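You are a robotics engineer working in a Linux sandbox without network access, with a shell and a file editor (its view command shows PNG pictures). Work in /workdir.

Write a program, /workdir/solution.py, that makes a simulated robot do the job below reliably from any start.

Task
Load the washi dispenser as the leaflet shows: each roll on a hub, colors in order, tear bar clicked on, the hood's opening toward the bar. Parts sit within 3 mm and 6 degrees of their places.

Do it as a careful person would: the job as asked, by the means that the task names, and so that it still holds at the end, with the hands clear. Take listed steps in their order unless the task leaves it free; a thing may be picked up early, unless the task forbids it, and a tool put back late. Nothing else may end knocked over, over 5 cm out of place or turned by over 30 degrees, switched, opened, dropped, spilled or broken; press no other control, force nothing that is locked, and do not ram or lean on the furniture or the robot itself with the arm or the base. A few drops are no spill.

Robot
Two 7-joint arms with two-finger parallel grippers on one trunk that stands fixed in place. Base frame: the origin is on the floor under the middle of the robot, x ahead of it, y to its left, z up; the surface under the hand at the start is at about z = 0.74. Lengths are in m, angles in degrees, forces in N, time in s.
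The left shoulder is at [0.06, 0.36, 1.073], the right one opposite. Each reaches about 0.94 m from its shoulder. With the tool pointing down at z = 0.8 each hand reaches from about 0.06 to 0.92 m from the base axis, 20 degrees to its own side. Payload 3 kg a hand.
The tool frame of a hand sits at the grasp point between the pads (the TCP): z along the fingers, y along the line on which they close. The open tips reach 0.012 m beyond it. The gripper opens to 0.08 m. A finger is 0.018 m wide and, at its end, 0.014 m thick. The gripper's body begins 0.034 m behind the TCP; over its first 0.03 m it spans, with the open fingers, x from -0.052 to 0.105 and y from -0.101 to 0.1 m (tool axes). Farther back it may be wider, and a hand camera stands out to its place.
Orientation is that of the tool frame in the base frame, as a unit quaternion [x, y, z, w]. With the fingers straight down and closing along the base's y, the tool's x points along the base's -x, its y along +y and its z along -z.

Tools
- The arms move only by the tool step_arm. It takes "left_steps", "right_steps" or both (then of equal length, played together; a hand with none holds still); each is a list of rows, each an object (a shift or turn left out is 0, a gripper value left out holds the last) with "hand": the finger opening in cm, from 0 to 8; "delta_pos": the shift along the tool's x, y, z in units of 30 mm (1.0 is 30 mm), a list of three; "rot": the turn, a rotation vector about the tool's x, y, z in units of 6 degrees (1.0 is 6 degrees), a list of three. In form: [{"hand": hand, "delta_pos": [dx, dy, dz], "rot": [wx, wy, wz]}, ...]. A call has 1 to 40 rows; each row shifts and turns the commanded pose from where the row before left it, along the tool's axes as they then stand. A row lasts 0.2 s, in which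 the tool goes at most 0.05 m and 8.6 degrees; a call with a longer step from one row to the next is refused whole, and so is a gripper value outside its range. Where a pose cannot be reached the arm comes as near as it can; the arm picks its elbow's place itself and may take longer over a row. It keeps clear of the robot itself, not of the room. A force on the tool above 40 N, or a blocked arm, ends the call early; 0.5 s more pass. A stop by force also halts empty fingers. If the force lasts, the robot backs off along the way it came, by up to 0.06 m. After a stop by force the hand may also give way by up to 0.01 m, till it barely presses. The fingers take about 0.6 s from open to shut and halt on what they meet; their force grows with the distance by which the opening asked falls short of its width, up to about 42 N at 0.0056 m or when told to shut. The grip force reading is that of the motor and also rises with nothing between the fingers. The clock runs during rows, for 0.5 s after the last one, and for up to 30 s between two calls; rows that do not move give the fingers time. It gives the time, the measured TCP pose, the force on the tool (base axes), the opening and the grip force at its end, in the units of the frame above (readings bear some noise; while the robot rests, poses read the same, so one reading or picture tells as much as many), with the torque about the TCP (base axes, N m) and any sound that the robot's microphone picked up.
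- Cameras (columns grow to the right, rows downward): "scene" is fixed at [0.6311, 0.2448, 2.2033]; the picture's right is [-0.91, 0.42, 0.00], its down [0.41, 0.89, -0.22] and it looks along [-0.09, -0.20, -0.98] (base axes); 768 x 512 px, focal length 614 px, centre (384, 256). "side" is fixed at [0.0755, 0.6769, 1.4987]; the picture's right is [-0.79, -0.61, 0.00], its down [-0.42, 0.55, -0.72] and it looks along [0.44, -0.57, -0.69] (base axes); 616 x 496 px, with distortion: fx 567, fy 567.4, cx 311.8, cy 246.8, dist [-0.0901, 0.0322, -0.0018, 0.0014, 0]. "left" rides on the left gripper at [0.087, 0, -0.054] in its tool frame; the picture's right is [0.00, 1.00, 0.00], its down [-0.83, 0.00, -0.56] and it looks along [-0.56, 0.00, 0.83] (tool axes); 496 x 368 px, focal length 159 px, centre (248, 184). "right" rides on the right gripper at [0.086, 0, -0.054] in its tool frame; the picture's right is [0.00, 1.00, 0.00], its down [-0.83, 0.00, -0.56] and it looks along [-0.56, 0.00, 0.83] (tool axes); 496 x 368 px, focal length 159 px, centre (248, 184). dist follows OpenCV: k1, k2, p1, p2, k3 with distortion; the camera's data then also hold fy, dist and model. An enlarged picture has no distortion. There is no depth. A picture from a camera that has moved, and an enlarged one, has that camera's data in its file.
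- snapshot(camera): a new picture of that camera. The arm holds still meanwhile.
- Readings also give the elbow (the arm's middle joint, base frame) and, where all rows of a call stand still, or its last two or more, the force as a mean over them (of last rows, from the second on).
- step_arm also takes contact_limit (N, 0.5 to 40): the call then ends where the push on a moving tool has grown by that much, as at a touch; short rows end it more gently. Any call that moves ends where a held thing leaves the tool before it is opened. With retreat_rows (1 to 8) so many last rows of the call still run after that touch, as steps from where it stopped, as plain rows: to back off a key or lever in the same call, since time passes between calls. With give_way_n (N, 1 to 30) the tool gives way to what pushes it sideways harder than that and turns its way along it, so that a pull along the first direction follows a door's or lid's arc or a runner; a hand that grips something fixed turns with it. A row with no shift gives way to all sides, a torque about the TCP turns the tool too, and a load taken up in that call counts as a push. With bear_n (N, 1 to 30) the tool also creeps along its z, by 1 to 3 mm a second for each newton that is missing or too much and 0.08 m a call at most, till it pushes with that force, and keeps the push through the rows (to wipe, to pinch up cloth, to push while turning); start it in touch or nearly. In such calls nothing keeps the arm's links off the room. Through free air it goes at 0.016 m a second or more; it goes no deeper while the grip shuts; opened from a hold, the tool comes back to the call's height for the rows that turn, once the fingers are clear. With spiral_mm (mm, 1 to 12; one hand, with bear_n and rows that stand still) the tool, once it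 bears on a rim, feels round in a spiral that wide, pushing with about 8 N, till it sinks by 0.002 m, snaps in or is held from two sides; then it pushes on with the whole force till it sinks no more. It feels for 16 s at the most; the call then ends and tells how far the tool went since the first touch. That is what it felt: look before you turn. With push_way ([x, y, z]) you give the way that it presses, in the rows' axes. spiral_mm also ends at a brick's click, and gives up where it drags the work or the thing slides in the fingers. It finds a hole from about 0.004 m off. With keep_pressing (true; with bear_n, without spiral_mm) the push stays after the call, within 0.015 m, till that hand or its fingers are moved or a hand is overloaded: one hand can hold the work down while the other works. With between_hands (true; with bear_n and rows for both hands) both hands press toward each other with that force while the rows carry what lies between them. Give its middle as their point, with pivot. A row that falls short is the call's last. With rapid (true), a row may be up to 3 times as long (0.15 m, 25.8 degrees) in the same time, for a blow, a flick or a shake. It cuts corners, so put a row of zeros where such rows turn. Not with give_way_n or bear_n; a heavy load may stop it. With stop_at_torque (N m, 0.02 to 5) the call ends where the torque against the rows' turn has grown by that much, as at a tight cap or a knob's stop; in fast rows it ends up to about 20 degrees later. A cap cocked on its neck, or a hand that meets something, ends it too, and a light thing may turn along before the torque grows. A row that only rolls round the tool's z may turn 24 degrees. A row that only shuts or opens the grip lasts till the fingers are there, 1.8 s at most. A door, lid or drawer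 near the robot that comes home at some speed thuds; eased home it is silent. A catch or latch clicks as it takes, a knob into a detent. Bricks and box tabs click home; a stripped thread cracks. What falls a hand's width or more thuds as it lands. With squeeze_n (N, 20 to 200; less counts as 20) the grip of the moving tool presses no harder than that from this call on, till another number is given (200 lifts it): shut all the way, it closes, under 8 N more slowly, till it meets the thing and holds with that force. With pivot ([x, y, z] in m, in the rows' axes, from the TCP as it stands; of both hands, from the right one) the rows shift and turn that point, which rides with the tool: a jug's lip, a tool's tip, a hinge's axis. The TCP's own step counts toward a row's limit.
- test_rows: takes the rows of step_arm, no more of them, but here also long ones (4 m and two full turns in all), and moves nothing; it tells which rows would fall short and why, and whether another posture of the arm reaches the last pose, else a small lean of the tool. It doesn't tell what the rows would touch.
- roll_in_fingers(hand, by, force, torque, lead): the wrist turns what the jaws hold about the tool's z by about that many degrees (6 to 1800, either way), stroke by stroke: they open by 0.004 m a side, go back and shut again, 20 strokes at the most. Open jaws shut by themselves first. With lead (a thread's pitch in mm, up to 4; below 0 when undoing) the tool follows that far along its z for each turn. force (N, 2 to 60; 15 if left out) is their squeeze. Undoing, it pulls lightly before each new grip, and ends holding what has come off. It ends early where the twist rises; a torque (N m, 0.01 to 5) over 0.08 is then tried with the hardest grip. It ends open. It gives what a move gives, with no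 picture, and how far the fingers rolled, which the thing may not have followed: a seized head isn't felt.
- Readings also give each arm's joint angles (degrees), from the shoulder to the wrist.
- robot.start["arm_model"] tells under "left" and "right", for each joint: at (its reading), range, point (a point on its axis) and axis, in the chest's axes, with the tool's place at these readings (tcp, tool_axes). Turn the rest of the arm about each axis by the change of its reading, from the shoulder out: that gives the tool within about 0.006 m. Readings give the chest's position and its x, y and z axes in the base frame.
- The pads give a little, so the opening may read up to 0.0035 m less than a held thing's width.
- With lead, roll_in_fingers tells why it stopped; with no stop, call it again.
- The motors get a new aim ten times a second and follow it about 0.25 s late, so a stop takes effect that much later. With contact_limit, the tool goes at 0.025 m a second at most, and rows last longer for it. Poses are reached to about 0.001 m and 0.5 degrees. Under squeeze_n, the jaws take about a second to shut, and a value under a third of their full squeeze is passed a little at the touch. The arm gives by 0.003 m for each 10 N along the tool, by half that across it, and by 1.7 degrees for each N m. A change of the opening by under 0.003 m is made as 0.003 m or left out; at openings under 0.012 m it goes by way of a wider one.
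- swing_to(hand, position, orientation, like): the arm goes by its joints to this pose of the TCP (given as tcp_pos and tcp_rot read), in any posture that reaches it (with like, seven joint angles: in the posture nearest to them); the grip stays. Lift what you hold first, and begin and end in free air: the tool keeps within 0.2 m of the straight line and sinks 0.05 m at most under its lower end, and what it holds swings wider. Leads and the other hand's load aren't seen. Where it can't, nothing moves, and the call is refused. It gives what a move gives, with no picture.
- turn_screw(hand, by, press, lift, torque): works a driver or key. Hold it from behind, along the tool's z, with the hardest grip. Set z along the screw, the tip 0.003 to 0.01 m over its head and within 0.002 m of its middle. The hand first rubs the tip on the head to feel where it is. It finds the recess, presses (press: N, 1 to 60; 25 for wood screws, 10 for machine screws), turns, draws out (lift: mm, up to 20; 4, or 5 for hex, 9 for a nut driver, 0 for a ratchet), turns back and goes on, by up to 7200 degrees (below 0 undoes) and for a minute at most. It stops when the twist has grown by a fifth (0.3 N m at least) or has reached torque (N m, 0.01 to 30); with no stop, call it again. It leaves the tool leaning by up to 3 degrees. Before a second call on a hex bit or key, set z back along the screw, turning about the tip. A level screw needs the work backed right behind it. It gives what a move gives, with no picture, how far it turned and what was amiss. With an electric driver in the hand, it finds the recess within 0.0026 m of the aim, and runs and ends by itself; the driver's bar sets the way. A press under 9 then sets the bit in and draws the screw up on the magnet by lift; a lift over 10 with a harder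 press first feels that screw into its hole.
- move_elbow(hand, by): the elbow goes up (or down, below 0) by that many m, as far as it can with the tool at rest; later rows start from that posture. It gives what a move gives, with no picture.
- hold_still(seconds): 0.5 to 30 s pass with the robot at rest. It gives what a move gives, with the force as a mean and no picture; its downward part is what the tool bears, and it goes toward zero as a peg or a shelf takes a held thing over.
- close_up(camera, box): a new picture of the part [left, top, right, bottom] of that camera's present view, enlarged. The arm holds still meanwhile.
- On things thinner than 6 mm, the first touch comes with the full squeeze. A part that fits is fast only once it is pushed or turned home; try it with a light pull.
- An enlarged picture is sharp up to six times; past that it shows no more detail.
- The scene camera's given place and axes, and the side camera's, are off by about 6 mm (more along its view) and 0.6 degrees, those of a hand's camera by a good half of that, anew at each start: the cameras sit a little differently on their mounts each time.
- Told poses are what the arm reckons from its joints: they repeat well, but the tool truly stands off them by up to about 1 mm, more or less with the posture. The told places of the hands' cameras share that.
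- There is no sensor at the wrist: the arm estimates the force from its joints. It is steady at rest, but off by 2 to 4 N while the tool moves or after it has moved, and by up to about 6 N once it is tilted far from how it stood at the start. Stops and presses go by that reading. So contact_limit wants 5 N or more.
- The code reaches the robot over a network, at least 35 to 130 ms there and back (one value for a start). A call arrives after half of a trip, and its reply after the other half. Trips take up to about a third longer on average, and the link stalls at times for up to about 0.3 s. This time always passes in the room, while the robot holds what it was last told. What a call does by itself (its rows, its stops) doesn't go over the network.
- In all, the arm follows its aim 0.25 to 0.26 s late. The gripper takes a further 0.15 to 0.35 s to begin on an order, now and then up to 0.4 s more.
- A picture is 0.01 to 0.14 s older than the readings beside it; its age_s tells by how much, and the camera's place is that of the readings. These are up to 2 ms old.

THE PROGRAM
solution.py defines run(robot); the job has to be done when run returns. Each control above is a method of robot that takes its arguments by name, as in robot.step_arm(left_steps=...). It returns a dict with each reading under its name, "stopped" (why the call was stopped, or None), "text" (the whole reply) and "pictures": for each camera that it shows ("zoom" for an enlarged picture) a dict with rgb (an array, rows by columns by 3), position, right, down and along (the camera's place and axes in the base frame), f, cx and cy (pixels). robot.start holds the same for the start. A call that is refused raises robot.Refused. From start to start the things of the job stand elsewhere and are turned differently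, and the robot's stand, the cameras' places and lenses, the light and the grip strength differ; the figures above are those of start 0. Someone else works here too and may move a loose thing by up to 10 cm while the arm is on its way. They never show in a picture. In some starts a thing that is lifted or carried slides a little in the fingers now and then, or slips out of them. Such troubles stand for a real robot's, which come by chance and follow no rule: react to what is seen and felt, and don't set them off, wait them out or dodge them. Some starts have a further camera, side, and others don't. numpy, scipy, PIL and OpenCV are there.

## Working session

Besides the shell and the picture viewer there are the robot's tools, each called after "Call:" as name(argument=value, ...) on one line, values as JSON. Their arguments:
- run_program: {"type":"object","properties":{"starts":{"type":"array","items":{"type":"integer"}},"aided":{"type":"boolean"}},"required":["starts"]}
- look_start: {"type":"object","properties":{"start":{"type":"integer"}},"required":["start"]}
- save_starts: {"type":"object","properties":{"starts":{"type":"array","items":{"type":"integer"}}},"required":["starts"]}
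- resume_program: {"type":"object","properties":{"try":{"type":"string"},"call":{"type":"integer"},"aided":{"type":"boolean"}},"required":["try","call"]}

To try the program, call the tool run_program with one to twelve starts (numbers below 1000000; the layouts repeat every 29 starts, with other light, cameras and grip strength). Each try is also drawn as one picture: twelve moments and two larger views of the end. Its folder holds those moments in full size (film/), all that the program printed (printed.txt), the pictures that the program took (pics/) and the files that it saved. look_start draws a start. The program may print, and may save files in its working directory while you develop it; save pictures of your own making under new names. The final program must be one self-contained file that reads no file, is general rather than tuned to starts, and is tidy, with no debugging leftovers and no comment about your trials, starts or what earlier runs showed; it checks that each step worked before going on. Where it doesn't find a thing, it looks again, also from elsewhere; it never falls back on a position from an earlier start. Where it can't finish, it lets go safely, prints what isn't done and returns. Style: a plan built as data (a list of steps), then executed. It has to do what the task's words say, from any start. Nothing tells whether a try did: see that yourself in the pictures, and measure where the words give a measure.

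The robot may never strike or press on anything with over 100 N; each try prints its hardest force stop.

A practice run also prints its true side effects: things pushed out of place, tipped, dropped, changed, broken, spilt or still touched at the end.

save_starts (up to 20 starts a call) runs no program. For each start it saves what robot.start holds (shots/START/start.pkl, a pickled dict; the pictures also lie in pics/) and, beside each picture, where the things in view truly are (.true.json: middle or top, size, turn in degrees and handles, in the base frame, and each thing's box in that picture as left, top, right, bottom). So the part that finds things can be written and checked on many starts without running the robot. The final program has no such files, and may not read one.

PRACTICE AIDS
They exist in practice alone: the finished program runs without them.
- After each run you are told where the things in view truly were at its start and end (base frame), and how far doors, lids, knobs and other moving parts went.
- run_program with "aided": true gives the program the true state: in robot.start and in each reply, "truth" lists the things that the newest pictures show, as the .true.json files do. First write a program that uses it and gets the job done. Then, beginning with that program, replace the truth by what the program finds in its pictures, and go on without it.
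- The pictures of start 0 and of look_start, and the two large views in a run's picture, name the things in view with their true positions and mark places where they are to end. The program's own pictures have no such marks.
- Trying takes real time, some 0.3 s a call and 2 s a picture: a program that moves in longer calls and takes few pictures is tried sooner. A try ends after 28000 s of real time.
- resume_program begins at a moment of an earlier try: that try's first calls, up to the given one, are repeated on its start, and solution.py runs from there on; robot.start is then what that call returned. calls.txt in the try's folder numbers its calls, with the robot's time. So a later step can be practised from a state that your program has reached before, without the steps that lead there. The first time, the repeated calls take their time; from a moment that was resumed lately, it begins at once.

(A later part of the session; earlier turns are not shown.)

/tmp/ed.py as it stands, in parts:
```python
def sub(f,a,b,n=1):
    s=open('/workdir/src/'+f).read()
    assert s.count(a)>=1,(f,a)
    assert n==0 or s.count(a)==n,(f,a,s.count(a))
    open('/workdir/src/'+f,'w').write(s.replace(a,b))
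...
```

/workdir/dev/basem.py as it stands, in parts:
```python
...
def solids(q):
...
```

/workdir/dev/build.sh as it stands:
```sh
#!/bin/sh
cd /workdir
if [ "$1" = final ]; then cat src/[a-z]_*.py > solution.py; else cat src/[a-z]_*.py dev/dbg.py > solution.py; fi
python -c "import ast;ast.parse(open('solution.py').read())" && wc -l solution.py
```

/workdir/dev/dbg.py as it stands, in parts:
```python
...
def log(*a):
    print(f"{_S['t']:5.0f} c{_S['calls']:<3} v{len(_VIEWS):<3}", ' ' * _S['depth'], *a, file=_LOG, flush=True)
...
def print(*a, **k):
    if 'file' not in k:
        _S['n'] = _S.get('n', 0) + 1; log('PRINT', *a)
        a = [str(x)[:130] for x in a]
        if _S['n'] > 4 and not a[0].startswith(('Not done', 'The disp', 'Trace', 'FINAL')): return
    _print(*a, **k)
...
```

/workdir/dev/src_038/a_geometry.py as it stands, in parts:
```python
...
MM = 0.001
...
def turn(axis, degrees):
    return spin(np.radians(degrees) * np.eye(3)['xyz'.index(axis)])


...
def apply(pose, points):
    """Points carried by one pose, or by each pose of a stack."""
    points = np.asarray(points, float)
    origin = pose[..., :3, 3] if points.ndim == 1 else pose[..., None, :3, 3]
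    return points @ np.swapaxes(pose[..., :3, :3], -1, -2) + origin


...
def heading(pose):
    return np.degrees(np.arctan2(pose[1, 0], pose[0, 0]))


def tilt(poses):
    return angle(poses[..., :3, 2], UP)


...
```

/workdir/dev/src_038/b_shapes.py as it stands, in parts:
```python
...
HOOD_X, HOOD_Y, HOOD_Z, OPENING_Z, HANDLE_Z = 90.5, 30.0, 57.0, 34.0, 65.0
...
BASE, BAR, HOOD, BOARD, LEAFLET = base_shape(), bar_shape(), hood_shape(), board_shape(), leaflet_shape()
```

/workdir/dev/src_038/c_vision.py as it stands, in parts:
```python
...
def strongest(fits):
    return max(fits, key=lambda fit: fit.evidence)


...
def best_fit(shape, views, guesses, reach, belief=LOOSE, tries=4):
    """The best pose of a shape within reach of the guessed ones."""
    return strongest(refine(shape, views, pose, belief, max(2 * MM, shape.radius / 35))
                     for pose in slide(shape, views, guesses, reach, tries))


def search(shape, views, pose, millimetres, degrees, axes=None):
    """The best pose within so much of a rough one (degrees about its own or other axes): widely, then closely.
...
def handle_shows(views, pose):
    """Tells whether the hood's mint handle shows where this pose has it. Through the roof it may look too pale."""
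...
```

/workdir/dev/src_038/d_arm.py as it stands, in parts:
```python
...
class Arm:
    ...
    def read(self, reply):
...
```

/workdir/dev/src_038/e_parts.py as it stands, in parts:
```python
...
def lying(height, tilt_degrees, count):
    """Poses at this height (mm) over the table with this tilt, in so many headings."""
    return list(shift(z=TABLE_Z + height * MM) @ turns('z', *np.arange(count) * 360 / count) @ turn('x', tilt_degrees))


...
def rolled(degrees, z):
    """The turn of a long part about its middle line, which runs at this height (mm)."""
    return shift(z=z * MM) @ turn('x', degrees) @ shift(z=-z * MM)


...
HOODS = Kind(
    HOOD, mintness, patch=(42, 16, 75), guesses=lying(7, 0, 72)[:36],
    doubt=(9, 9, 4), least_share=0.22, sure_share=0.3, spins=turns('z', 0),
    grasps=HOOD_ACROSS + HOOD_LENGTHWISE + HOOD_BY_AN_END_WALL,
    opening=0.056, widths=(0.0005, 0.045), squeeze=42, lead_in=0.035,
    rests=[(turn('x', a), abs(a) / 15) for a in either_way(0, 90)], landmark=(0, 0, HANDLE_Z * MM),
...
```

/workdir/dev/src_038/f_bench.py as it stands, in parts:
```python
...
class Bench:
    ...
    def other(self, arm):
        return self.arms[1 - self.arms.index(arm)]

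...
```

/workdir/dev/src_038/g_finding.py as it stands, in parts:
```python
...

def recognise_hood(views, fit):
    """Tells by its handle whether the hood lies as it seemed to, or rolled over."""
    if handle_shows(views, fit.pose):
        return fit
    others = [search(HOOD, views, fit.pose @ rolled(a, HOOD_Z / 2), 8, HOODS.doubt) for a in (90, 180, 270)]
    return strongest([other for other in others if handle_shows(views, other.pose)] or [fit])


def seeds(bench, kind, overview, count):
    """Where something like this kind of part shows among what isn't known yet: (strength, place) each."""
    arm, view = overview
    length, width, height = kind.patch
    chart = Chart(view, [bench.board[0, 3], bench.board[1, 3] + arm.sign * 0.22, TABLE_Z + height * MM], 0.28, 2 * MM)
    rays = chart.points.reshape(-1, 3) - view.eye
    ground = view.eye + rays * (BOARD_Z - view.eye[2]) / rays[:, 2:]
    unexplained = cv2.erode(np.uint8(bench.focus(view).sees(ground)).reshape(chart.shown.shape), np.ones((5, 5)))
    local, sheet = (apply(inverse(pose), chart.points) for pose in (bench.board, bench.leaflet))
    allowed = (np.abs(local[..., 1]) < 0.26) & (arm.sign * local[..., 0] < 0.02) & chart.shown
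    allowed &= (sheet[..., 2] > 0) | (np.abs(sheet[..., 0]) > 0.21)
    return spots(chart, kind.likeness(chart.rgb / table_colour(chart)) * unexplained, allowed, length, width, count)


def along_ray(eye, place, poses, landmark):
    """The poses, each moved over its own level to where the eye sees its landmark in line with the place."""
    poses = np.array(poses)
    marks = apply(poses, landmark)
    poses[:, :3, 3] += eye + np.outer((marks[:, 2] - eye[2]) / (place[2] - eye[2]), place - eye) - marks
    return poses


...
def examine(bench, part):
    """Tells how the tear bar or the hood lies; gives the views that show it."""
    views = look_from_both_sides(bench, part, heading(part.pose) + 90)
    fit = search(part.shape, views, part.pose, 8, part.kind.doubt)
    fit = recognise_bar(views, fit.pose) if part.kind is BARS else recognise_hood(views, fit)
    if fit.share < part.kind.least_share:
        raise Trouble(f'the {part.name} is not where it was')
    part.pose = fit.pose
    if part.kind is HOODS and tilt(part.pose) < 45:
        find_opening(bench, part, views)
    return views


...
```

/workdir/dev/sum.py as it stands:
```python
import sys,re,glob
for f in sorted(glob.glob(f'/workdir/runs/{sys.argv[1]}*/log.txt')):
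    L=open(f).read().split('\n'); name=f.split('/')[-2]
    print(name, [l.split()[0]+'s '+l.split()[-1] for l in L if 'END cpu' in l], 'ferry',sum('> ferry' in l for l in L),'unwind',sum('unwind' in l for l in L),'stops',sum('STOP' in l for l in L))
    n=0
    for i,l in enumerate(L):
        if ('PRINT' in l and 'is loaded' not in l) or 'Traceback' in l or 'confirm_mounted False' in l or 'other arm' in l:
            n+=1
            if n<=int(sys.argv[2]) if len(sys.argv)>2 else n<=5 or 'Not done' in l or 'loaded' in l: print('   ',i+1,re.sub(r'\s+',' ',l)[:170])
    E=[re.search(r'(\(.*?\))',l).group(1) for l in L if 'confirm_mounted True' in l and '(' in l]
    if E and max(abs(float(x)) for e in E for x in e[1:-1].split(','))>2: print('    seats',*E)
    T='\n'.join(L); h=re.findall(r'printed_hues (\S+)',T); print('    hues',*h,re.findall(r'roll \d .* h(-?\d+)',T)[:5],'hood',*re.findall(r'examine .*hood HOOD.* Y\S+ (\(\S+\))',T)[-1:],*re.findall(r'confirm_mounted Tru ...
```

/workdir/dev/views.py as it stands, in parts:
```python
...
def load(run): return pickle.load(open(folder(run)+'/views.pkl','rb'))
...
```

```bash
cd /workdir; cat dev/views.py; cat dev/hoodset.py | head -40; sed -n '/^def search/,/^def calibrate/p' src/c_vision.py | head -90; sed -n '/^def best_fit/,/^def /p' src/c_vision.py; sed -n '/^def handle_shows/,/^def /p' src/c_vision.py; nproc
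```

```text
import sys; sys.path.insert(0,'/workdir/dev')
from lib import *
import lib,pickle,glob
def folder(run): 
    return sorted(glob.glob(f'/workdir/runs/{run}' if '_' in str(run) else f'/workdir/runs/*_start{run}'))[-1]
def load(run): return pickle.load(open(folder(run)+'/views.pkl','rb'))
def mk(r,skip=()):
    v=View(dict(r['cam'],rgb=cv2.imdecode(r['jpg'],1)),r['corr'],[(finger_solids(round(r['width']*1000)),r['tool']),(PALM,r['tool'])]+[(getattr(lib,n).solids,p) for n,p in r['blockers'] if n not in skip]); return v
def show(items,out='/tmp/s.png',cols=3,w=496,over=True):
    ims=[];lab=[]
    for tag,r in items:
        v=mk(r); F=r['fits']
        rolls=[k for k in F if k.startswith('ROLL')]
        keep=[k for k in F if k not in rolls or k==max(rolls,key=lambda k:F[k][1])]
        ims.append(overlay(v,[(getattr(lib,k),F[k][0]) for k in keep] if over else [],w/496)); lab.append(f"{tag} {r['who'][-1]} "+' '.join(f'{k}:{F[k][1]:.2f}' for k in keep))
    data.sheet(ims,out,min(cols,len(ims)),w,lab)
if __name__=='__main__':
    V=load(sys.argv[1]); idx=[]
    for a in sys.argv[2:]:
        if a[0]=='-': continue
        idx+=list(range(int(a.split('-')[0]),int(a.split('-')[-1])+1))
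    show([(i,V[i-1]) for i in idx],cols=2 if len(idx)<=4 else 3 if len(idx)<=9 else 4,w=744 if len(idx)<=4 else 496 if len(idx)<=9 else 400,over='-n' not in sys.argv)
import sys,re,os; sys.path.insert(0,'/workdir/dev')
from views import *
def hoodset():
    c='/tmp/hoodset.pkl'; D=pickle.load(open(c,'rb')) if os.path.exists(c) else {}
    for f in sorted(glob.glob('/workdir/runs/0[23]*_start*/log.txt')):
        r=f.split('/')[-2]
        if r in D or r=='028_start90': continue
        D[r]=[]; V=None
        for l in open(f):
            m=re.search(r' v(\d+) +examine .*hood HOOD.* Y(\S+) ',l)
            if m:
                V=V or load(r); i=int(m[1]); recs=V[i-2:i]; pose=[x['fits']['HOOD'][0] for x in V[i-6:i] if 'HOOD' in x['fits']][-1]
                if abs(wrap(heading(pose)-float(m[2])))>90: pose=pose@turn('z',180)
                D[r].append((recs,pose))
    pickle.dump(D,open(c,'wb')); return [(r,*x) for r in D for x in D[r]]
def search(shape, views, pose, millimetres, degrees, axes=None):
    """The best pose within so much of a rough one (degrees about its own or other axes): widely, then closely.

    The shape is slid across the views' line of sight, whichever way that runs.
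    """
    facing = swing(UP, sum(unit(view.eye - apply(pose, shape.middle)) for view in views))
    views, axes = [view.within(facing) for view in views], facing.T @ (pose if axes is None else axes)
    draws = np.random.default_rng(0).uniform(-1, 1, (120, 4))
    belief, fits, around = stiffness(millimetres, np.multiply(degrees, 0.6), axes), [], facing.T @ pose
    for scale in (1.0, 0.4):
        middle = shift(*apply(around, shape.middle))
        vectors = scale * np.radians(degrees) * draws[:, 1:] @ axes[:3, :3].T
        guesses = [raised(middle @ spin(vector) @ inverse(middle) @ around, scale * millimetres * MM * height)
                   for height, vector in zip(draws[:, 0], vectors)]
        fits.append(best_fit(shape, views, [around] + guesses, (3 + scale * millimetres) * MM, belief))
        around = fits[0].pose
    fit = strongest(fits)
    found = facing @ fit.pose
    if shape.turned:
        found[:3, :3] = (swing(pose[:3, 2], found[:3, 2]) @ pose)[:3, :3]
    return fit._replace(pose=found)


def calibrate(sightings):
def best_fit(shape, views, guesses, reach, belief=LOOSE, tries=4):
    """The best pose of a shape within reach of the guessed ones."""
    return strongest(refine(shape, views, pose, belief, max(2 * MM, shape.radius / 35))
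                     for pose in slide(shape, views, guesses, reach, tries))


def search(shape, views, pose, millimetres, degrees, axes=None):
def handle_shows(views, pose):
    """Tells whether the hood's mint handle shows where this pose has it. Through the roof it may look too pale."""
    points = apply(pose, box(range(-15, 16, 5), [0], [HANDLE_Z]) * MM)
    views = [view for view in views if view.sees(points).all()]
    mint = np.array([mintness(np.median(view.colours(points), axis=0) / 200) > 0.4 for view in views])
    veiled = np.array([apply(inverse(pose), view.eye)[2] < HOOD_Z * MM for view in views])
    return mint.any() and (mint | veiled).all()


def openness(view, pose, side):
2
```

```bash
cd /workdir; sed -n '/^def slide/,/^def /p' src/c_vision.py; sed -n '/^def strongest/,/^def slide/p' src/c_vision.py | head -30; cat > /tmp/hs.py <<'E'
import sys,re,os; sys.path.insert(0,'/workdir/dev')
from views import *
def cases():
    c='/tmp/hs.pkl'; D=pickle.load(open(c,'rb')) if os.path.exists(c) else {}
    for f in sorted(glob.glob('/workdir/runs/0[2345]*_start*/log.txt')):
        r=f.split('/')[-2]
        if r in D or r<'027': continue
        D[r]=[]; V=None; seen=set()
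        for l in open(f):
            m=re.search(r' v(\d+) +examine .*hood HOOD (\(\S+\)) t(\d+) y(\S+) err(\(\S+\)) T(\d+) Y(\S+) ',l)
            if m and (int(m[6])>8 or int(m[3])>8):
                key=(int(m[6])//5,round(float(m[7])/5),int(m[3])//20)
                if key in seen: continue
                seen.add(key)
                V=V or load(r); i=int(m[1]); j=i
                while j>2 and 'find_opening' in V[j-1]['who']: j-=1
                recs=V[j-2:j]
                if 'HOOD' not in recs[-1]['fits']: continue
                D[r].append((i,recs,np.array(eval(m[2]))-np.array(eval(m[5]))/1000,int(m[6]),float(m[7]),int(m[3])))
    pickle.dump(D,open(c,'wb')); return [(r,*x) for r in D for x in D[r]]
if __name__=='__main__':
    for r,i,recs,c,T,Y,t in cases():
        p=recs[-1]['fits']['HOOD'][0]; print(r,i,T,t,round(tilt(p)),np.round((apply(p,HOOD.middle)-c)*1000),round(recs[-1]['fits']['HOOD'][1],2))
E
python /tmp/hs.py
```

```text
def slide(shape, views, guesses, reach, count):
    """Slides each guessed pose over its level, by up to the reach; gives the best matches."""
    cell = max(np.clip(shape.radius / 90, 0.6 * MM, 4 * MM), reach / 70)
    middles = apply(np.array(guesses), shape.middle)
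    centre, span = middles.mean(axis=0), int(reach / cell)
    half = reach + 1.4 * shape.radius + np.abs(middles - centre).max() + 5 * cell
    charts = [Chart(view, centre, half, cell) for view in views]
    windows = [sliding_window_view(chart.edge_maps(), (2 * span + 1,) * 2, axis=(1, 2)) for chart in charts]
    matches = []
    for pose in guesses:
        votes = sum(chart.votes(window, shape, pose) for chart, window in zip(charts, windows))
        row, column = np.unravel_index(np.argmax(votes), votes.shape)
        matches.append((votes[row, column], shift((column - span) * cell, (row - span) * cell) @ pose))
    return [pose for _, pose in sorted(matches, key=lambda match: -match[0])[:count]]


def stiffness(millimetres, degrees, axes=np.eye(4)):
def strongest(fits):
    return max(fits, key=lambda fit: fit.evidence)


def likelier(expected, other):
    """The fit near the expected pose, unless another is clearly better."""
    return other if other.share > 1.3 * expected.share else expected


def best_fit(shape, views, guesses, reach, belief=LOOSE, tries=4):
    """The best pose of a shape within reach of the guessed ones."""
    return strongest(refine(shape, views, pose, belief, max(2 * MM, shape.radius / 35))
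                     for pose in slide(shape, views, guesses, reach, tries))


def search(shape, views, pose, millimetres, degrees, axes=None):
    """The best pose within so much of a rough one (degrees about its own or other axes): widely, then closely.

    The shape is slid across the views' line of sight, whichever way that runs.
    """
    facing = swing(UP, sum(unit(view.eye - apply(pose, shape.middle)) for view in views))
    views, axes = [view.within(facing) for view in views], facing.T @ (pose if axes is None else axes)
    draws = np.random.default_rng(0).uniform(-1, 1, (120, 4))
    belief, fits, around = stiffness(millimetres, np.multiply(degrees, 0.6), axes), [], facing.T @ pose
    for scale in (1.0, 0.4):
        middle = shift(*apply(around, shape.middle))
        vectors = scale * np.radians(degrees) * draws[:, 1:] @ axes[:3, :3].T
        guesses = [raised(middle @ spin(vector) @ inverse(middle) @ around, scale * millimetres * MM * height)
                   for height, vector in zip(draws[:, 0], vectors)]
        fits.append(best_fit(shape, views, [around] + guesses, (3 + scale * millimetres) * MM, belief))
028_start86 195 9 8 9 [ 0.  0. -1.] 0.41
028_start90 197 90 2 1 [2. 8. 9.] 0.26
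028_start90 241 90 0 1 [ 4.  7. 10.] 0.24
029_start86 138 9 8 9 [0. 1. 0.] 0.4
029_start93 133 16 16 15 [-1.  1. -1.] 0.41
030_start108 289 14 180 180 [-141. -598.  -22.] 0.25
030_start108 340 14 172 172 [-191. -605.  -15.] 0.23
030_start108 358 14 88 175 [-195. -606.   -4.] 0.29
031_start108 116 14 14 14 [ 0.  0. -0.] 0.37
031_start115 116 9 9 9 [ 1. -0. -0.] 0.41
034_start124 26 148 148 147 [ 0. -1.  0.] 0.46
034_start124 35 180 180 180 [ 1. -1.  1.] 0.59
034_start124 43 148 148 147 [ 0.  1. -0.] 0.38
034_start124 48 90 91 90 [ 0.  0. -1.] 0.41
034_start124 53 90 91 91 [ 0. -1. -0.] 0.43
035_start124 26 148 148 146 [ 0. -1.  0.] 0.46
035_start124 31 90 90 90 [ 1.  0. -1.] 0.4
036_start87 68 138 138 137 [-0. -0. -1.] 0.34
036_start87 73 90 91 91 [-1. -0. -0.] 0.42
037_start93 46 157 157 157 [-0.  1. -0.] 0.46
037_start93 119 156 155 155 [0. 1. 1.] 0.43
038_start93 26 157 158 158 [-1.  1. -0.] 0.42
038_start93 31 90 90 90 [-1.  1. -0.] 0.44
039_start86 117 9 8 9 [ 1.  0. -1.] 0.43
039_start86 127 96 94 95 [ 1. -0.  1.] 0.42
039_start88 153 90 178 179 [ -6. -26.  -8.] 0.23
039_start88 186 90 11 91 [ -5. -33.  -3.] 0.33
039_start88 194 90 91 90 [-0. -0.  0.] 0.41
039_start88 237 148 148 148 [-0. -0.  1.] 0.59
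039_start88 242 90 91 90 [-1. -0. -0.] 0.34
039_start90 181 90 92 92 [0. 1. 1.] 0.36
039_start90 189 12 12 11 [-2.  1. -0.] 0.37
039_start92 128 148 148 148 [-0. -1. -0.] 0.37
039_start92 133 90 90 90 [-0. -1. -0.] 0.44
039_start94 132 22 21 22 [ 0.  0. -1.] 0.36
```

```bash
cd /workdir; cat > /tmp/t.py <<'E'
import sys; sys.path.insert(0,'/tmp')
from hs import *
def new(views, fit, verbose=False):
    handle, eye = apply(fit.pose, HOODS.landmark), np.mean([view.eye for view in views], axis=0)
    fits=[fit]
    for flip in (0,180):
      for height, lean in ((9,0),(21,0),(39,90),(73,147),(80,180)):
        if flip and lean in (0,180): continue
        guess = along_ray(eye, handle, [turn('z', heading(fit.pose)+flip) @ lying(height, lean, 1)[0]], HOODS.landmark)
        f=best_fit(HOOD, views, guess, 0.025, tries=1)
        fits.append(search(HOOD, views, f.pose, 8, HOODS.doubt))
    return fits
for r,i,recs,c,T,Y,t in cases():
    if r.startswith('030'): continue
    views=[mk(x) for x in recs]; p=recs[-1]['fits']['HOOD'][0]
    t0=time.time(); fit=search(HOOD,views,p,8,HOODS.doubt); fits=new(views,fit)
    d=lambda f: f"t{tilt(f.pose):.0f}/e{np.linalg.norm(apply(f.pose,HOOD.middle)-c)*1000:.0f}/{f.share:.2f}/{f.evidence:.0f}{'H' if handle_shows(views,f.pose) else ''}"
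    ok=sorted([f for f in fits if handle_shows(views,f.pose)],key=lambda f:-f.evidence)
    wrong=[f for f in ok if np.linalg.norm(apply(f.pose,HOOD.middle)-c)>0.006]
    print(r,i,'T',T,'was',d(fit),'now',d(ok[0]) if ok else None,'best wrong',d(wrong[0]) if wrong else None,f'{time.time()-t0:.0f}s',flush=True)
E
python /tmp/t.py
```

```text
028_start86 195 T 9 was t8/e1/0.43/197H now t8/e1/0.43/197H best wrong t6/e8/0.23/64H 5s
028_start90 197 T 90 was t2/e12/0.24/76 now None best wrong None 5s
028_start90 241 T 90 was t3/e9/0.27/93 now t90/e2/0.37/126H best wrong t84/e57/0.18/27H 5s
029_start86 138 T 9 was t8/e0/0.42/193H now t8/e0/0.42/193H best wrong t6/e8/0.23/65H 5s
029_start93 133 T 16 was t15/e1/0.37/169H now t15/e1/0.37/169H best wrong t83/e23/0.23/52H 6s
031_start108 116 T 14 was t14/e1/0.36/150H now t14/e1/0.36/150H best wrong t7/e7/0.15/13H 5s
031_start115 116 T 9 was t9/e1/0.31/121H now t9/e1/0.31/121H best wrong t7/e8/0.19/43H 5s
034_start124 26 T 148 was t148/e3/0.45/103H now t148/e3/0.45/103H best wrong t178/e18/0.20/29H 5s
034_start124 35 T 180 was t180/e1/0.57/185H now t180/e1/0.57/185H best wrong t150/e14/0.14/5H 5s
034_start124 43 T 148 was t148/e1/0.52/128H now t148/e1/0.52/128H best wrong t89/e11/0.12/-6H 5s
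034_start124 48 T 90 was t91/e1/0.45/181H now t91/e1/0.45/181H best wrong t176/e58/0.17/13H 5s
034_start124 53 T 90 was t91/e1/0.45/175H now t91/e1/0.45/175H best wrong t178/e7/0.21/32H 5s
035_start124 26 T 148 was t148/e3/0.47/110H now t148/e3/0.47/110H best wrong t178/e19/0.19/25H 5s
035_start124 31 T 90 was t90/e1/0.40/130H now t90/e1/0.40/130H best wrong t162/e6/0.18/23H 5s
036_start87 68 T 138 was t137/e2/0.45/114H now t137/e2/0.45/114H best wrong t145/e51/0.11/-4H 6s
036_start87 73 T 90 was t91/e1/0.47/190H now t91/e1/0.47/190H best wrong t145/e48/0.24/39H 5s
037_start93 46 T 157 was t157/e1/0.44/125H now t157/e1/0.44/125H best wrong t99/e28/0.09/-21H 6s
037_start93 119 T 156 was t155/e1/0.42/94H now t155/e1/0.42/94H best wrong None 6s
038_start93 26 T 157 was t158/e1/0.39/110H now t157/e1/0.39/110H best wrong t100/e28/0.10/-14H 6s
038_start93 31 T 90 was t90/e1/0.42/153H now t90/e1/0.42/155H best wrong t148/e42/0.13/-1H 6s
039_start86 117 T 9 was t8/e1/0.42/189H now t8/e1/0.42/191H best wrong t83/e64/0.21/34H 6s
039_start86 127 T 96 was t95/e1/0.44/116H now t95/e1/0.44/116H best wrong t151/e62/0.25/34H 6s
039_start88 153 T 90 was t178/e28/0.27/57H now t90/e2/0.41/133H best wrong t178/e28/0.27/57H 6s
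039_start88 186 T 90 was t91/e33/0.33/83 now t100/e4/0.27/59H best wrong None 6s
039_start88 194 T 90 was t91/e4/0.51/123H now t91/e3/0.55/136H best wrong t176/e50/0.16/11H 6s
039_start88 237 T 148 was t148/e1/0.62/206H now t148/e1/0.62/206H best wrong t96/e22/0.25/49H 6s
039_start88 242 T 90 was t91/e1/0.39/138H now t91/e1/0.39/138H best wrong t152/e39/0.18/16H 6s
039_start90 181 T 90 was t92/e1/0.43/169H now t92/e1/0.43/169H best wrong t150/e6/0.15/9H 6s
039_start90 189 T 12 was t12/e2/0.36/152H now t12/e2/0.36/152H best wrong None 7s
039_start92 128 T 148 was t148/e1/0.49/120H now t148/e1/0.49/120H best wrong t92/e46/0.12/-6H 6s
039_start92 133 T 90 was t91/e1/0.44/149H now t91/e0/0.44/149H best wrong t147/e41/0.14/3H 6s
039_start94 132 T 22 was t21/e1/0.34/147H now t21/e1/0.34/147H best wrong None 7s
```

```bash
cd /workdir; cat > /tmp/e.py <<'E'
import sys; sys.path.insert(0,'/workdir/dev')
from ed import *
s=open('/workdir/src/g_finding.py').read()
a=s.index('def recognise_hood'); b=s.index('def seeds')
s=s[:a]+'''def recognise_hood(views, fit):
    """Tells by its handle whether the hood lies as it seemed to, or on another of its long sides."""
    if fit.share > HOODS.sure_share and tilt(fit.pose) < 45 and handle_shows(views, fit.pose):
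        return fit
    eye, handle = np.mean([view.eye for view in views], axis=0), apply(fit.pose, HOODS.landmark)
    rests = [pose for height, lean in ((9, 0), (39, 90), (73, 147), (80, 180)) for pose in lying(height, lean, 2)]
    guesses = [best_fit(HOOD, views, [pose], 0.025, tries=1).pose
               for pose in along_ray(eye, handle, turn('z', heading(fit.pose)) @ rests, HOODS.landmark)]
    guesses += [fit.pose @ rolled(degrees, HOOD_Z / 2) for degrees in (90, 180, 270)]
    fits = [fit] + [search(HOOD, views, pose, 8, HOODS.doubt) for pose in guesses]
    return strongest([other for other in fits if handle_shows(views, other.pose)] or [fit])


'''+s[b:]
open('/workdir/src/g_finding.py','w').write(s)
E
python /tmp/e.py
cat > /tmp/t.py <<'E'
import sys; sys.path.insert(0,'/tmp')
from hs import *
for r,i,recs,c,T,Y,t in cases():
    if r[:3] not in ('028','039'): continue
    views=[mk(x) for x in recs]; p=recs[-1]['fits']['HOOD'][0]
    t0=time.time(); fit=search(HOOD,views,p,8,HOODS.doubt); f2=recognise_hood(views,fit)
    d=lambda f: f"t{tilt(f.pose):.0f}/e{np.linalg.norm(apply(f.pose,HOOD.middle)-c)*1000:.0f}/{f.share:.2f}/{f.evidence:.0f}{'H' if handle_shows(views,f.pose) else ''}"
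    print(r,i,'T',T,'was',d(fit),'now',d(f2),f'{time.time()-t0:.0f}s',flush=True)
E
python /tmp/t.py; python dev/sum.py 039 12 | grep -v "practice drop" | cut -c1-170
```

```text
028_start86 195 T 9 was t8/e1/0.43/197H now t8/e1/0.43/197H 1s
028_start90 197 T 90 was t2/e12/0.24/76 now t89/e1/0.39/139H 8s
028_start90 241 T 90 was t3/e9/0.27/93 now t90/e3/0.38/133H 9s
039_start86 117 T 9 was t8/e1/0.42/189H now t8/e1/0.42/189H 1s
039_start86 127 T 96 was t95/e1/0.44/116H now t95/e1/0.44/116H 9s
039_start88 153 T 90 was t178/e28/0.27/57H now t90/e2/0.41/133H 8s
039_start88 186 T 90 was t91/e33/0.33/83 now t179/e28/0.40/87H 8s
039_start88 194 T 90 was t91/e4/0.51/123H now t91/e3/0.55/136H 9s
039_start88 237 T 148 was t148/e1/0.62/206H now t148/e1/0.62/206H 9s
039_start88 242 T 90 was t91/e1/0.39/138H now t91/e1/0.39/138H 8s
039_start90 181 T 90 was t92/e1/0.43/169H now t92/e1/0.43/169H 9s
039_start90 189 T 12 was t12/e2/0.36/152H now t12/e2/0.36/152H 1s
039_start92 128 T 148 was t148/e1/0.49/120H now t148/e1/0.49/120H 8s
039_start92 133 T 90 was t91/e1/0.44/149H now t91/e0/0.44/149H 8s
039_start94 132 T 22 was t21/e1/0.34/147H now t21/e1/0.34/147H 1s
039_start100 ['996s 144'] ferry 5 unwind 14 stops 1
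    hues (6,29,53,111,-77) (7,29,53,111,-77) ['4', '26', '46', '117', '-69'] hood (0.75,0.06,-0.05,-0.18) dY0
039_start86 ['1109s 171'] ferry 14 unwind 22 stops 3
    369  802 c632 v128 PRINT put the hood on: no hand can get at the hood
    397  832 c651 v135 PRINT put the hood on: no hand can get at the hood
    425  862 c670 v142 PRINT put the hood on: no hand can get at the hood
    453  891 c689 v151 PRINT put the hood on: no hand can get at the hood
    481  923 c710 v160 PRINT put the hood on: no hand can get at the hood
    509  949 c727 v167 PRINT put the hood on: no hand can get at the hood
    537  976 c744 v174 PRINT put the hood on: no hand can get at the hood
    565  1006 c763 v183 PRINT put the hood on: no hand can get at the hood
    593  1034 c780 v190 PRINT put the hood on: no hand can get at the hood
    621  1060 c797 v197 PRINT put the hood on: no hand can get at the hood
    649  1087 c814 v204 PRINT put the hood on: no hand can get at the hood
    hues (6,30,55,117,-88) (6,29,56,120,-95) ['5', '27', '50', '122', '-79'] hood (-0.87,-0.71,0.07,-0.55)
039_start88 ['1348s 244'] ferry 10 unwind 8 stops 4
    356  857 c649 v154 PRINT put the hood on: the fingers met something on the way to the hood
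    376  882 c669 v161 PRINT put the hood on: the hood is not where it was
    405  927 c694 v169 PRINT put the hood on: the fingers met something on the way to the hood
    433  971 c721 v177 PRINT put the hood on: the fingers missed the hood
    461  1030 c754 v187 PRINT put the hood on: the hood is not where it was
    hues (7,28,55,116,-86) (7,29,56,116,-89) ['3', '22', '47', '120', '-82'] hood (0.64,0.02,-0.04,0.00) dY0
039_start90 ['1028s 164'] ferry 5 unwind 6 stops 4
    109  258 c206 v70 PRINT put a hub into roll 2: the right arm did not get where it was sent (stopped in row 5 (right hand): the held thing left the tool; the commanded
    173  377 c310 v98 PRINT put a hub into roll 3: the hub is not where it was
    309  649 c539 v144 PRINT put a hub into roll 5: the hub met something on its way down
    429  898 c725 v182 PRINT put the hood on: the right arm did not get where it was sent (stopped in row 4 (right hand): the held thing left the tool; the commanded pose
    hues (6,29,56,120,-92) (6,30,57,120,-93) ['3', '25', '49', '120', '-80'] hood (0.04,0.98,-0.19,-0.07) dY0
039_start92 ['997s 116'] ferry 6 unwind 13 stops 3
    hues (8,32,55,112,-76) (7,30,55,113,-77) ['4', '28', '48', '117', '-77'] hood (0.10,1.15,-0.73,-0.04) dY-1
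039_start94 ['846s 105'] ferry 2 unwind 5 stops 5
    hues (5,31,56,108,-66) (5,30,56,111,-81) ['5', '23', '45', '113', '-73'] hood (0.04,0.53,-0.83,-0.01) dY0
039_start96 ['982s 144'] ferry 4 unwind 11 stops 4
    103  247 c197 v70 PRINT put a hub into roll 2: the hub is not where it was
    hues (7,29,57,117,-88) (5,30,57,120,-90) ['4', '29', '45', '112', '-70'] hood (0.07,0.57,-0.17,-0.04) dY0
039_start98 ['1012s 154'] ferry 1 unwind 50 stops 2
    hues (7,30,55,114,-89) (7,31,56,116,-95) ['5', '26', '46', '110', '-56'] hood (0.77,0.04,-0.05,-0.14) dY0
```

```bash
cd /workdir; cat > /tmp/e.py <<'E'
import sys; sys.path.insert(0,'/workdir/dev')
from ed import *
sub('g_finding.py','def recognise_hood(views, fit):','def recognise_hood(bench, views, fit):')
sub('g_finding.py','else recognise_hood(views, fit)','else recognise_hood(bench, views, fit)')
sub('g_finding.py','''    return strongest([other for other in fits if handle_shows(views, other.pose)] or [fit])''','''    fits = [other for other in fits if bench.height(apply(other.pose, HOOD.solids.corners)).min() > -6 * MM]
    return strongest([other for other in fits if handle_shows(views, other.pose)] or [fit])''')
E
python /tmp/e.py; sed -n '296,312p;395,432p' runs/039_start90/log.txt | grep -v -E "unwind|test_rows|^        " | cut -c1-200
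```

```text
  627 c522 v142    choose hub left cost 7.3 (0.321,-0.305,0.760) yaw-178 lean15
  632 c524 v142    travel l (0.320,-0.303,0.815) yaw-178 lean15 J(60,51,8,80,9,55,-119)
  632 c525 v143    inspect HUB:0.71 hub HUB (0.317,-0.306,0.754) t90 err(0.1,-0.4,0.4) T90
  632 c525 v143    choose hub left cost 7.3 (0.322,-0.306,0.761) yaw-178 lean15
  636 c529 v143    feel short 0.8
  642 c534 v143    > set_down left
  646 c536 v143     travel l (0.555,-0.016,0.825) yaw-165 lean26 J(31,41,2,94,20,64,-144)
  646 c537 v144     measure_load HUB:0.59 w27.9 held(-3.2,0.4,6.3) ax(-55,-0,15) hub HUB (0.549,-0.018,0.820) t79 err(-0.7,0.0,0.3) T79
  649 c539 v144      STOP stopped in row 8 (left hand): the held thing left the tool; the commanded pose is now the measured one
  649 c539 v144     feel short 16.0
  649 c539 v144     ! set_down the hub met something on its way down HUB:0.59
  649 c539 v144    ! ferry the hub met something on its way down HUB:0.59
  649 c539 v144   ! insert_hub the hub met something on its way down HUB:0.59
  649 c539 v144  PRINT put a hub into roll 5: the hub met something on its way down
  649 c539 v144  > withdraw
  657 c544 v144   travel l (0.450,0.201,1.000) yaw-59 lean0 J(28,-16,-6,148,-2,49,-36)
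  660 c546 v144   travel r (0.450,-0.399,1.000) yaw60 lean0 J(-14,-22,9,153,4,49,-69)
  858 c694 v174    DROPPED hood (0.517,-0.249,0.879)
  858 c694 v174    ! travel practice drop HOOD:0.34
  858 c694 v174   ! put_hood_on practice drop HOOD:0.34
  858 c694 v174  PRINT put the hood on: practice drop
  858 c694 v174  > withdraw
  866 c699 v174   travel l (0.449,0.202,1.001) yaw-60 lean0 J(17,-17,6,148,2,49,-39)
  870 c701 v174   travel r (0.449,-0.399,0.999) yaw60 lean0 J(-27,-23,22,153,10,49,-74)
  870 c706 v179  survey 
  870 c706 v179  > put_hood_on hood
  878 c708 v179     travel l (0.550,0.601,1.049) yaw-0 lean0 J(-9,1,-17,121,0,58,-27)
  880 c710 v179    travel r (0.513,-0.271,0.889) yaw92 lean0 J(-19,5,30,145,-4,31,-78)
  886 c713 v180    travel r (0.513,-0.256,0.891) yaw-88 lean12 J(-8,4,19,145,21,31,81)
  886 c714 v181   examine HOOD:0.44 hood HOOD (0.514,-0.252,0.780) t92 y1.5 err(0.2,0.3,0.9) T90 Y-178.0 (-0.20,-1.04,1.02,0.76)
  886 c714 v181   choose none
  886 c714 v181   > ferry
  886 c714 v181    choose hood right cost 5.2 (0.515,-0.290,0.783) yaw-88 lean47
  889 c716 v181    travel r (0.516,-0.316,0.827) yaw-88 lean47 J(-28,21,20,137,57,49,31)
  889 c717 v182    inspect HOOD:0.36 hood HOOD (0.514,-0.252,0.780) t92 y1.7 err(0.3,0.2,1.0) T90 Y-178.0
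  889 c717 v182    choose hood right cost 5.3 (0.515,-0.290,0.783) yaw-88 lean47
  894 c721 v182    feel short 0.6
  897 c723 v182    > set_down right
  898 c725 v182      STOP stopped in row 4 (right hand): the held thing left the tool; the commanded pose is now the measured one
  898 c725 v182      ! travel the right arm did not get where it was sent (stopped in row 4 (right hand): the held thing left the tool; the commanded pose is now the measured one) HOOD:0.36
  898 c725 v182     ! set_down the right arm did not get where it was sent (stopped in row 4 (right hand): the held thing left the tool; the commanded pose is now the measured one) HOOD:0.36
  898 c725 v182    ! ferry the right arm did not get where it was sent (stopped in row 4 (right hand): the held thing left the tool; the commanded pose is now the measured one) HOOD:0.36
  898 c725 v182   ! put_hood_on the right arm did not get where it was sent (stopped in row 4 (right hand): the held thing left the tool; the commanded pose is now the measured one) HOOD:0.36
  898 c725 v182  PRINT put the hood on: the right arm did not get where it was sent (stopped in row 4 (right hand): the held thing left the tool; the commanded pose is now the measured one)
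  898 c725 v182  > withdraw
  908 c730 v182   travel r (0.451,-0.398,1.000) yaw60 lean0 J(-16,-22,10,152,5,49,-70)
  911 c732 v182   travel l (0.451,0.200,1.001) yaw-60 lean0 J(17,-16,6,148,2,49,-40)
```

```bash
cd /workdir; dev/build.sh final; awk 'length>120{print FILENAME": "FNR}' solution.py; python - <<'E'
import ast,re,collections
s=open('/workdir/solution.py').read(); t=ast.parse(s)
names=set()
for n in ast.walk(t):
    if isinstance(n,(ast.FunctionDef,ast.ClassDef)): names.add(n.name)
    if isinstance(n,ast.Name) and isinstance(n.ctx,ast.Store): names.add(n.id)
    if isinstance(n,ast.arg): names.add(n.arg)
    if isinstance(n,ast.Attribute) and isinstance(n.ctx,ast.Store): names.add(n.attr)
    if isinstance(n,ast.alias): names.add((n.asname or n.name).split('.')[0])
c=collections.Counter(re.findall(r'\w+',s)); print([n for n in names if c[n]<2])
print([l for l in s.split('\n') if re.search(r'open\(|pickle|truth|trial|debug|practice|print\(',l)])
E
sed -n 1,22p solution.py; diff dev/final_032.py solution.py | grep '^>' | cut -c1-150
```

```text
2040 solution.py
['run', '__post_init__']
["            print(f'{step.name}: {trouble}')", "    print('Not done: ' + '; '.join(undone) if undone else 'The dispenser is loaded.')"]
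"""Loads the washi dispenser as its leaflet shows.

Every part is found by fitting the edges of its known shape to the pictures of the two hand
cameras. Each roll gets its hub while it lies flat, is passed to the other hand to stand it
on edge, and is lowered into its bay; the tear bar and the hood follow.
Poses are 4 x 4 matrices in the robot's base frame, in metres; shapes are given in millimetres.
"""
import collections
import contextlib
import copy
import dataclasses
import functools
import itertools

import cv2
import numpy as np
from numpy.lib.stride_tricks import sliding_window_view
from scipy.ndimage import median_filter
from scipy.optimize import linear_sum_assignment
from scipy.spatial import ConvexHull
from scipy.spatial.transform import Rotation

>     """Tells whether the hood's mint handle shows where this pose has it. Through the roof it may look too pale."""
>     views = [view for view in views if view.sees(points).all()]
>     mint = np.array([mintness(np.median(view.colours(points), axis=0) / 200) > 0.4 for view in views])
>     veiled = np.array([apply(inverse(pose), view.eye)[2] < HOOD_Z * MM for view in views])
>     return mint.any() and (mint | veiled).all()
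>     lead_in: float = 0.0          # how far the hand comes and goes along its own line instead of straight up
> HOOD_BY_AN_END_WALL = [shift(x * MM, 0, 6 * MM) @ turn('x', 180) @ tool_at([0, 0, 0], yaw, pitch)
>                        for x in both(HOOD_X - 1.3) for yaw in both(90) for pitch in (-45, -30)]
> # Height (mm), tilt and slope of a hood that has fallen onto the base, onto its side or onto its handle.
> HOOD_FALLS = [(21, 0, 0), (38, 0, 11), (38, 20, 0), (58, 0, 0), (58, 20, 0), (45, 0, 22), (39, 90, 0), (33, 90, 0),
>               (67, 138, 0), (73, 147, 0), (65, 147, 0), (71, 157, 0), (80, 178, 0)]
>     grasps=HOOD_ACROSS + HOOD_LENGTHWISE + HOOD_BY_AN_END_WALL,
>     opening=0.056, widths=(0.0005, 0.045), squeeze=42, lead_in=0.035,
>     rests=[(turn('x', a), abs(a) / 15) for a in either_way(0, 90)], landmark=(0, 0, HANDLE_Z * MM),
>     after_a_fall=[pose @ turn('y', slope) for height, lean, slope in HOOD_FALLS for pose in lying(height, lean, 60)])
> def recognise_hood(bench, views, fit):
>     """Tells by its handle whether the hood lies as it seemed to, or on another of its long sides."""
>     if fit.share > HOODS.sure_share and tilt(fit.pose) < 45 and handle_shows(views, fit.pose):
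>     eye, handle = np.mean([view.eye for view in views], axis=0), apply(fit.pose, HOODS.landmark)
>     rests = [pose for height, lean in ((9, 0), (39, 90), (73, 147), (80, 180)) for pose in lying(height, lean, 2)]
>     guesses = [best_fit(HOOD, views, [pose], 0.025, tries=1).pose
>                for pose in along_ray(eye, handle, turn('z', heading(fit.pose)) @ rests, HOODS.landmark)]
>     guesses += [fit.pose @ rolled(degrees, HOOD_Z / 2) for degrees in (90, 180, 270)]
>     fits = [fit] + [search(HOOD, views, pose, 8, HOODS.doubt) for pose in guesses]
>     fits = [other for other in fits if bench.height(apply(other.pose, HOOD.solids.corners)).min() > -6 * MM]
>     return strongest([other for other in fits if handle_shows(views, other.pose)] or [fit])
>     arms = sorted(bench.arms, key=lambda arm: arm.sign * (bench.board[1, 3] - place[1]))
>     views = [bench.look(arm, around) for arm in (arms if kind in (BARS, HOODS) else arms[:1])]
>     fit = recognise_bar(views, fit.pose) if part.kind is BARS else recognise_hood(bench, views, fit)
> def standoff(tool, kind, distance=HOVER):
>     """The pose so far along the way on which a hand comes to a part, and leaves it again."""
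>     return hover(tool @ shift(z=-kind.lead_in), max(distance - kind.lead_in, 0))
> 
> 
>         bench.travel(arm, standoff(tool, kind), kind.opening, then=[tool])
>         distance, turned = apart(standoff(tool, kind), arm.pose)
>     arm.settle(standoff(tool, kind, 0.025))
>     kind, arm.load, arm.grasp = arm.load.kind, None, None
>     arm.move(standoff(arm.pose, kind, 0), standoff(arm.pose, kind))
> def cost_of_taking_again(bench, part, pose, obstacles):
>     """Once laid down so, the tear bar has to be taken by its middle, and a hood on its side by its handle."""
>     if part.kind is BARS:
>         return min(bench.crowding(on_board(pose) @ BAR_FROM_ABOVE, BARS.opening, obstacles), 15)
>     if part.kind is HOODS and tilt(pose) > 45:
>         return min(bench.easiest(arm, pose @ HOOD_LENGTHWISE, HOODS.opening, obstacles)[0] for arm in bench.arms)
>     return 0
> 
> 
>         return cost + cost_of_taking_again(bench, part, poses[i], obstacles) if cost < np.inf else cost
>     if arm.feel(raised(place @ arm.grasp, -0.3 * MM)) > max(12 * MM, part.shape.radius / 3):
```

```bash
cd /workdir; sed -i 's/widths=(0.0005, 0.045)/widths=(0.001, 0.045)/' src/e_parts.py; dev/build.sh final; cp solution.py dev/final_040.py; rm -rf dev/src_040; cp -r src dev/src_040; ls runs/032_start125
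```

```text
2040 solution.py
calls.txt
film
film.png
pics
printed.txt
solution.py
```

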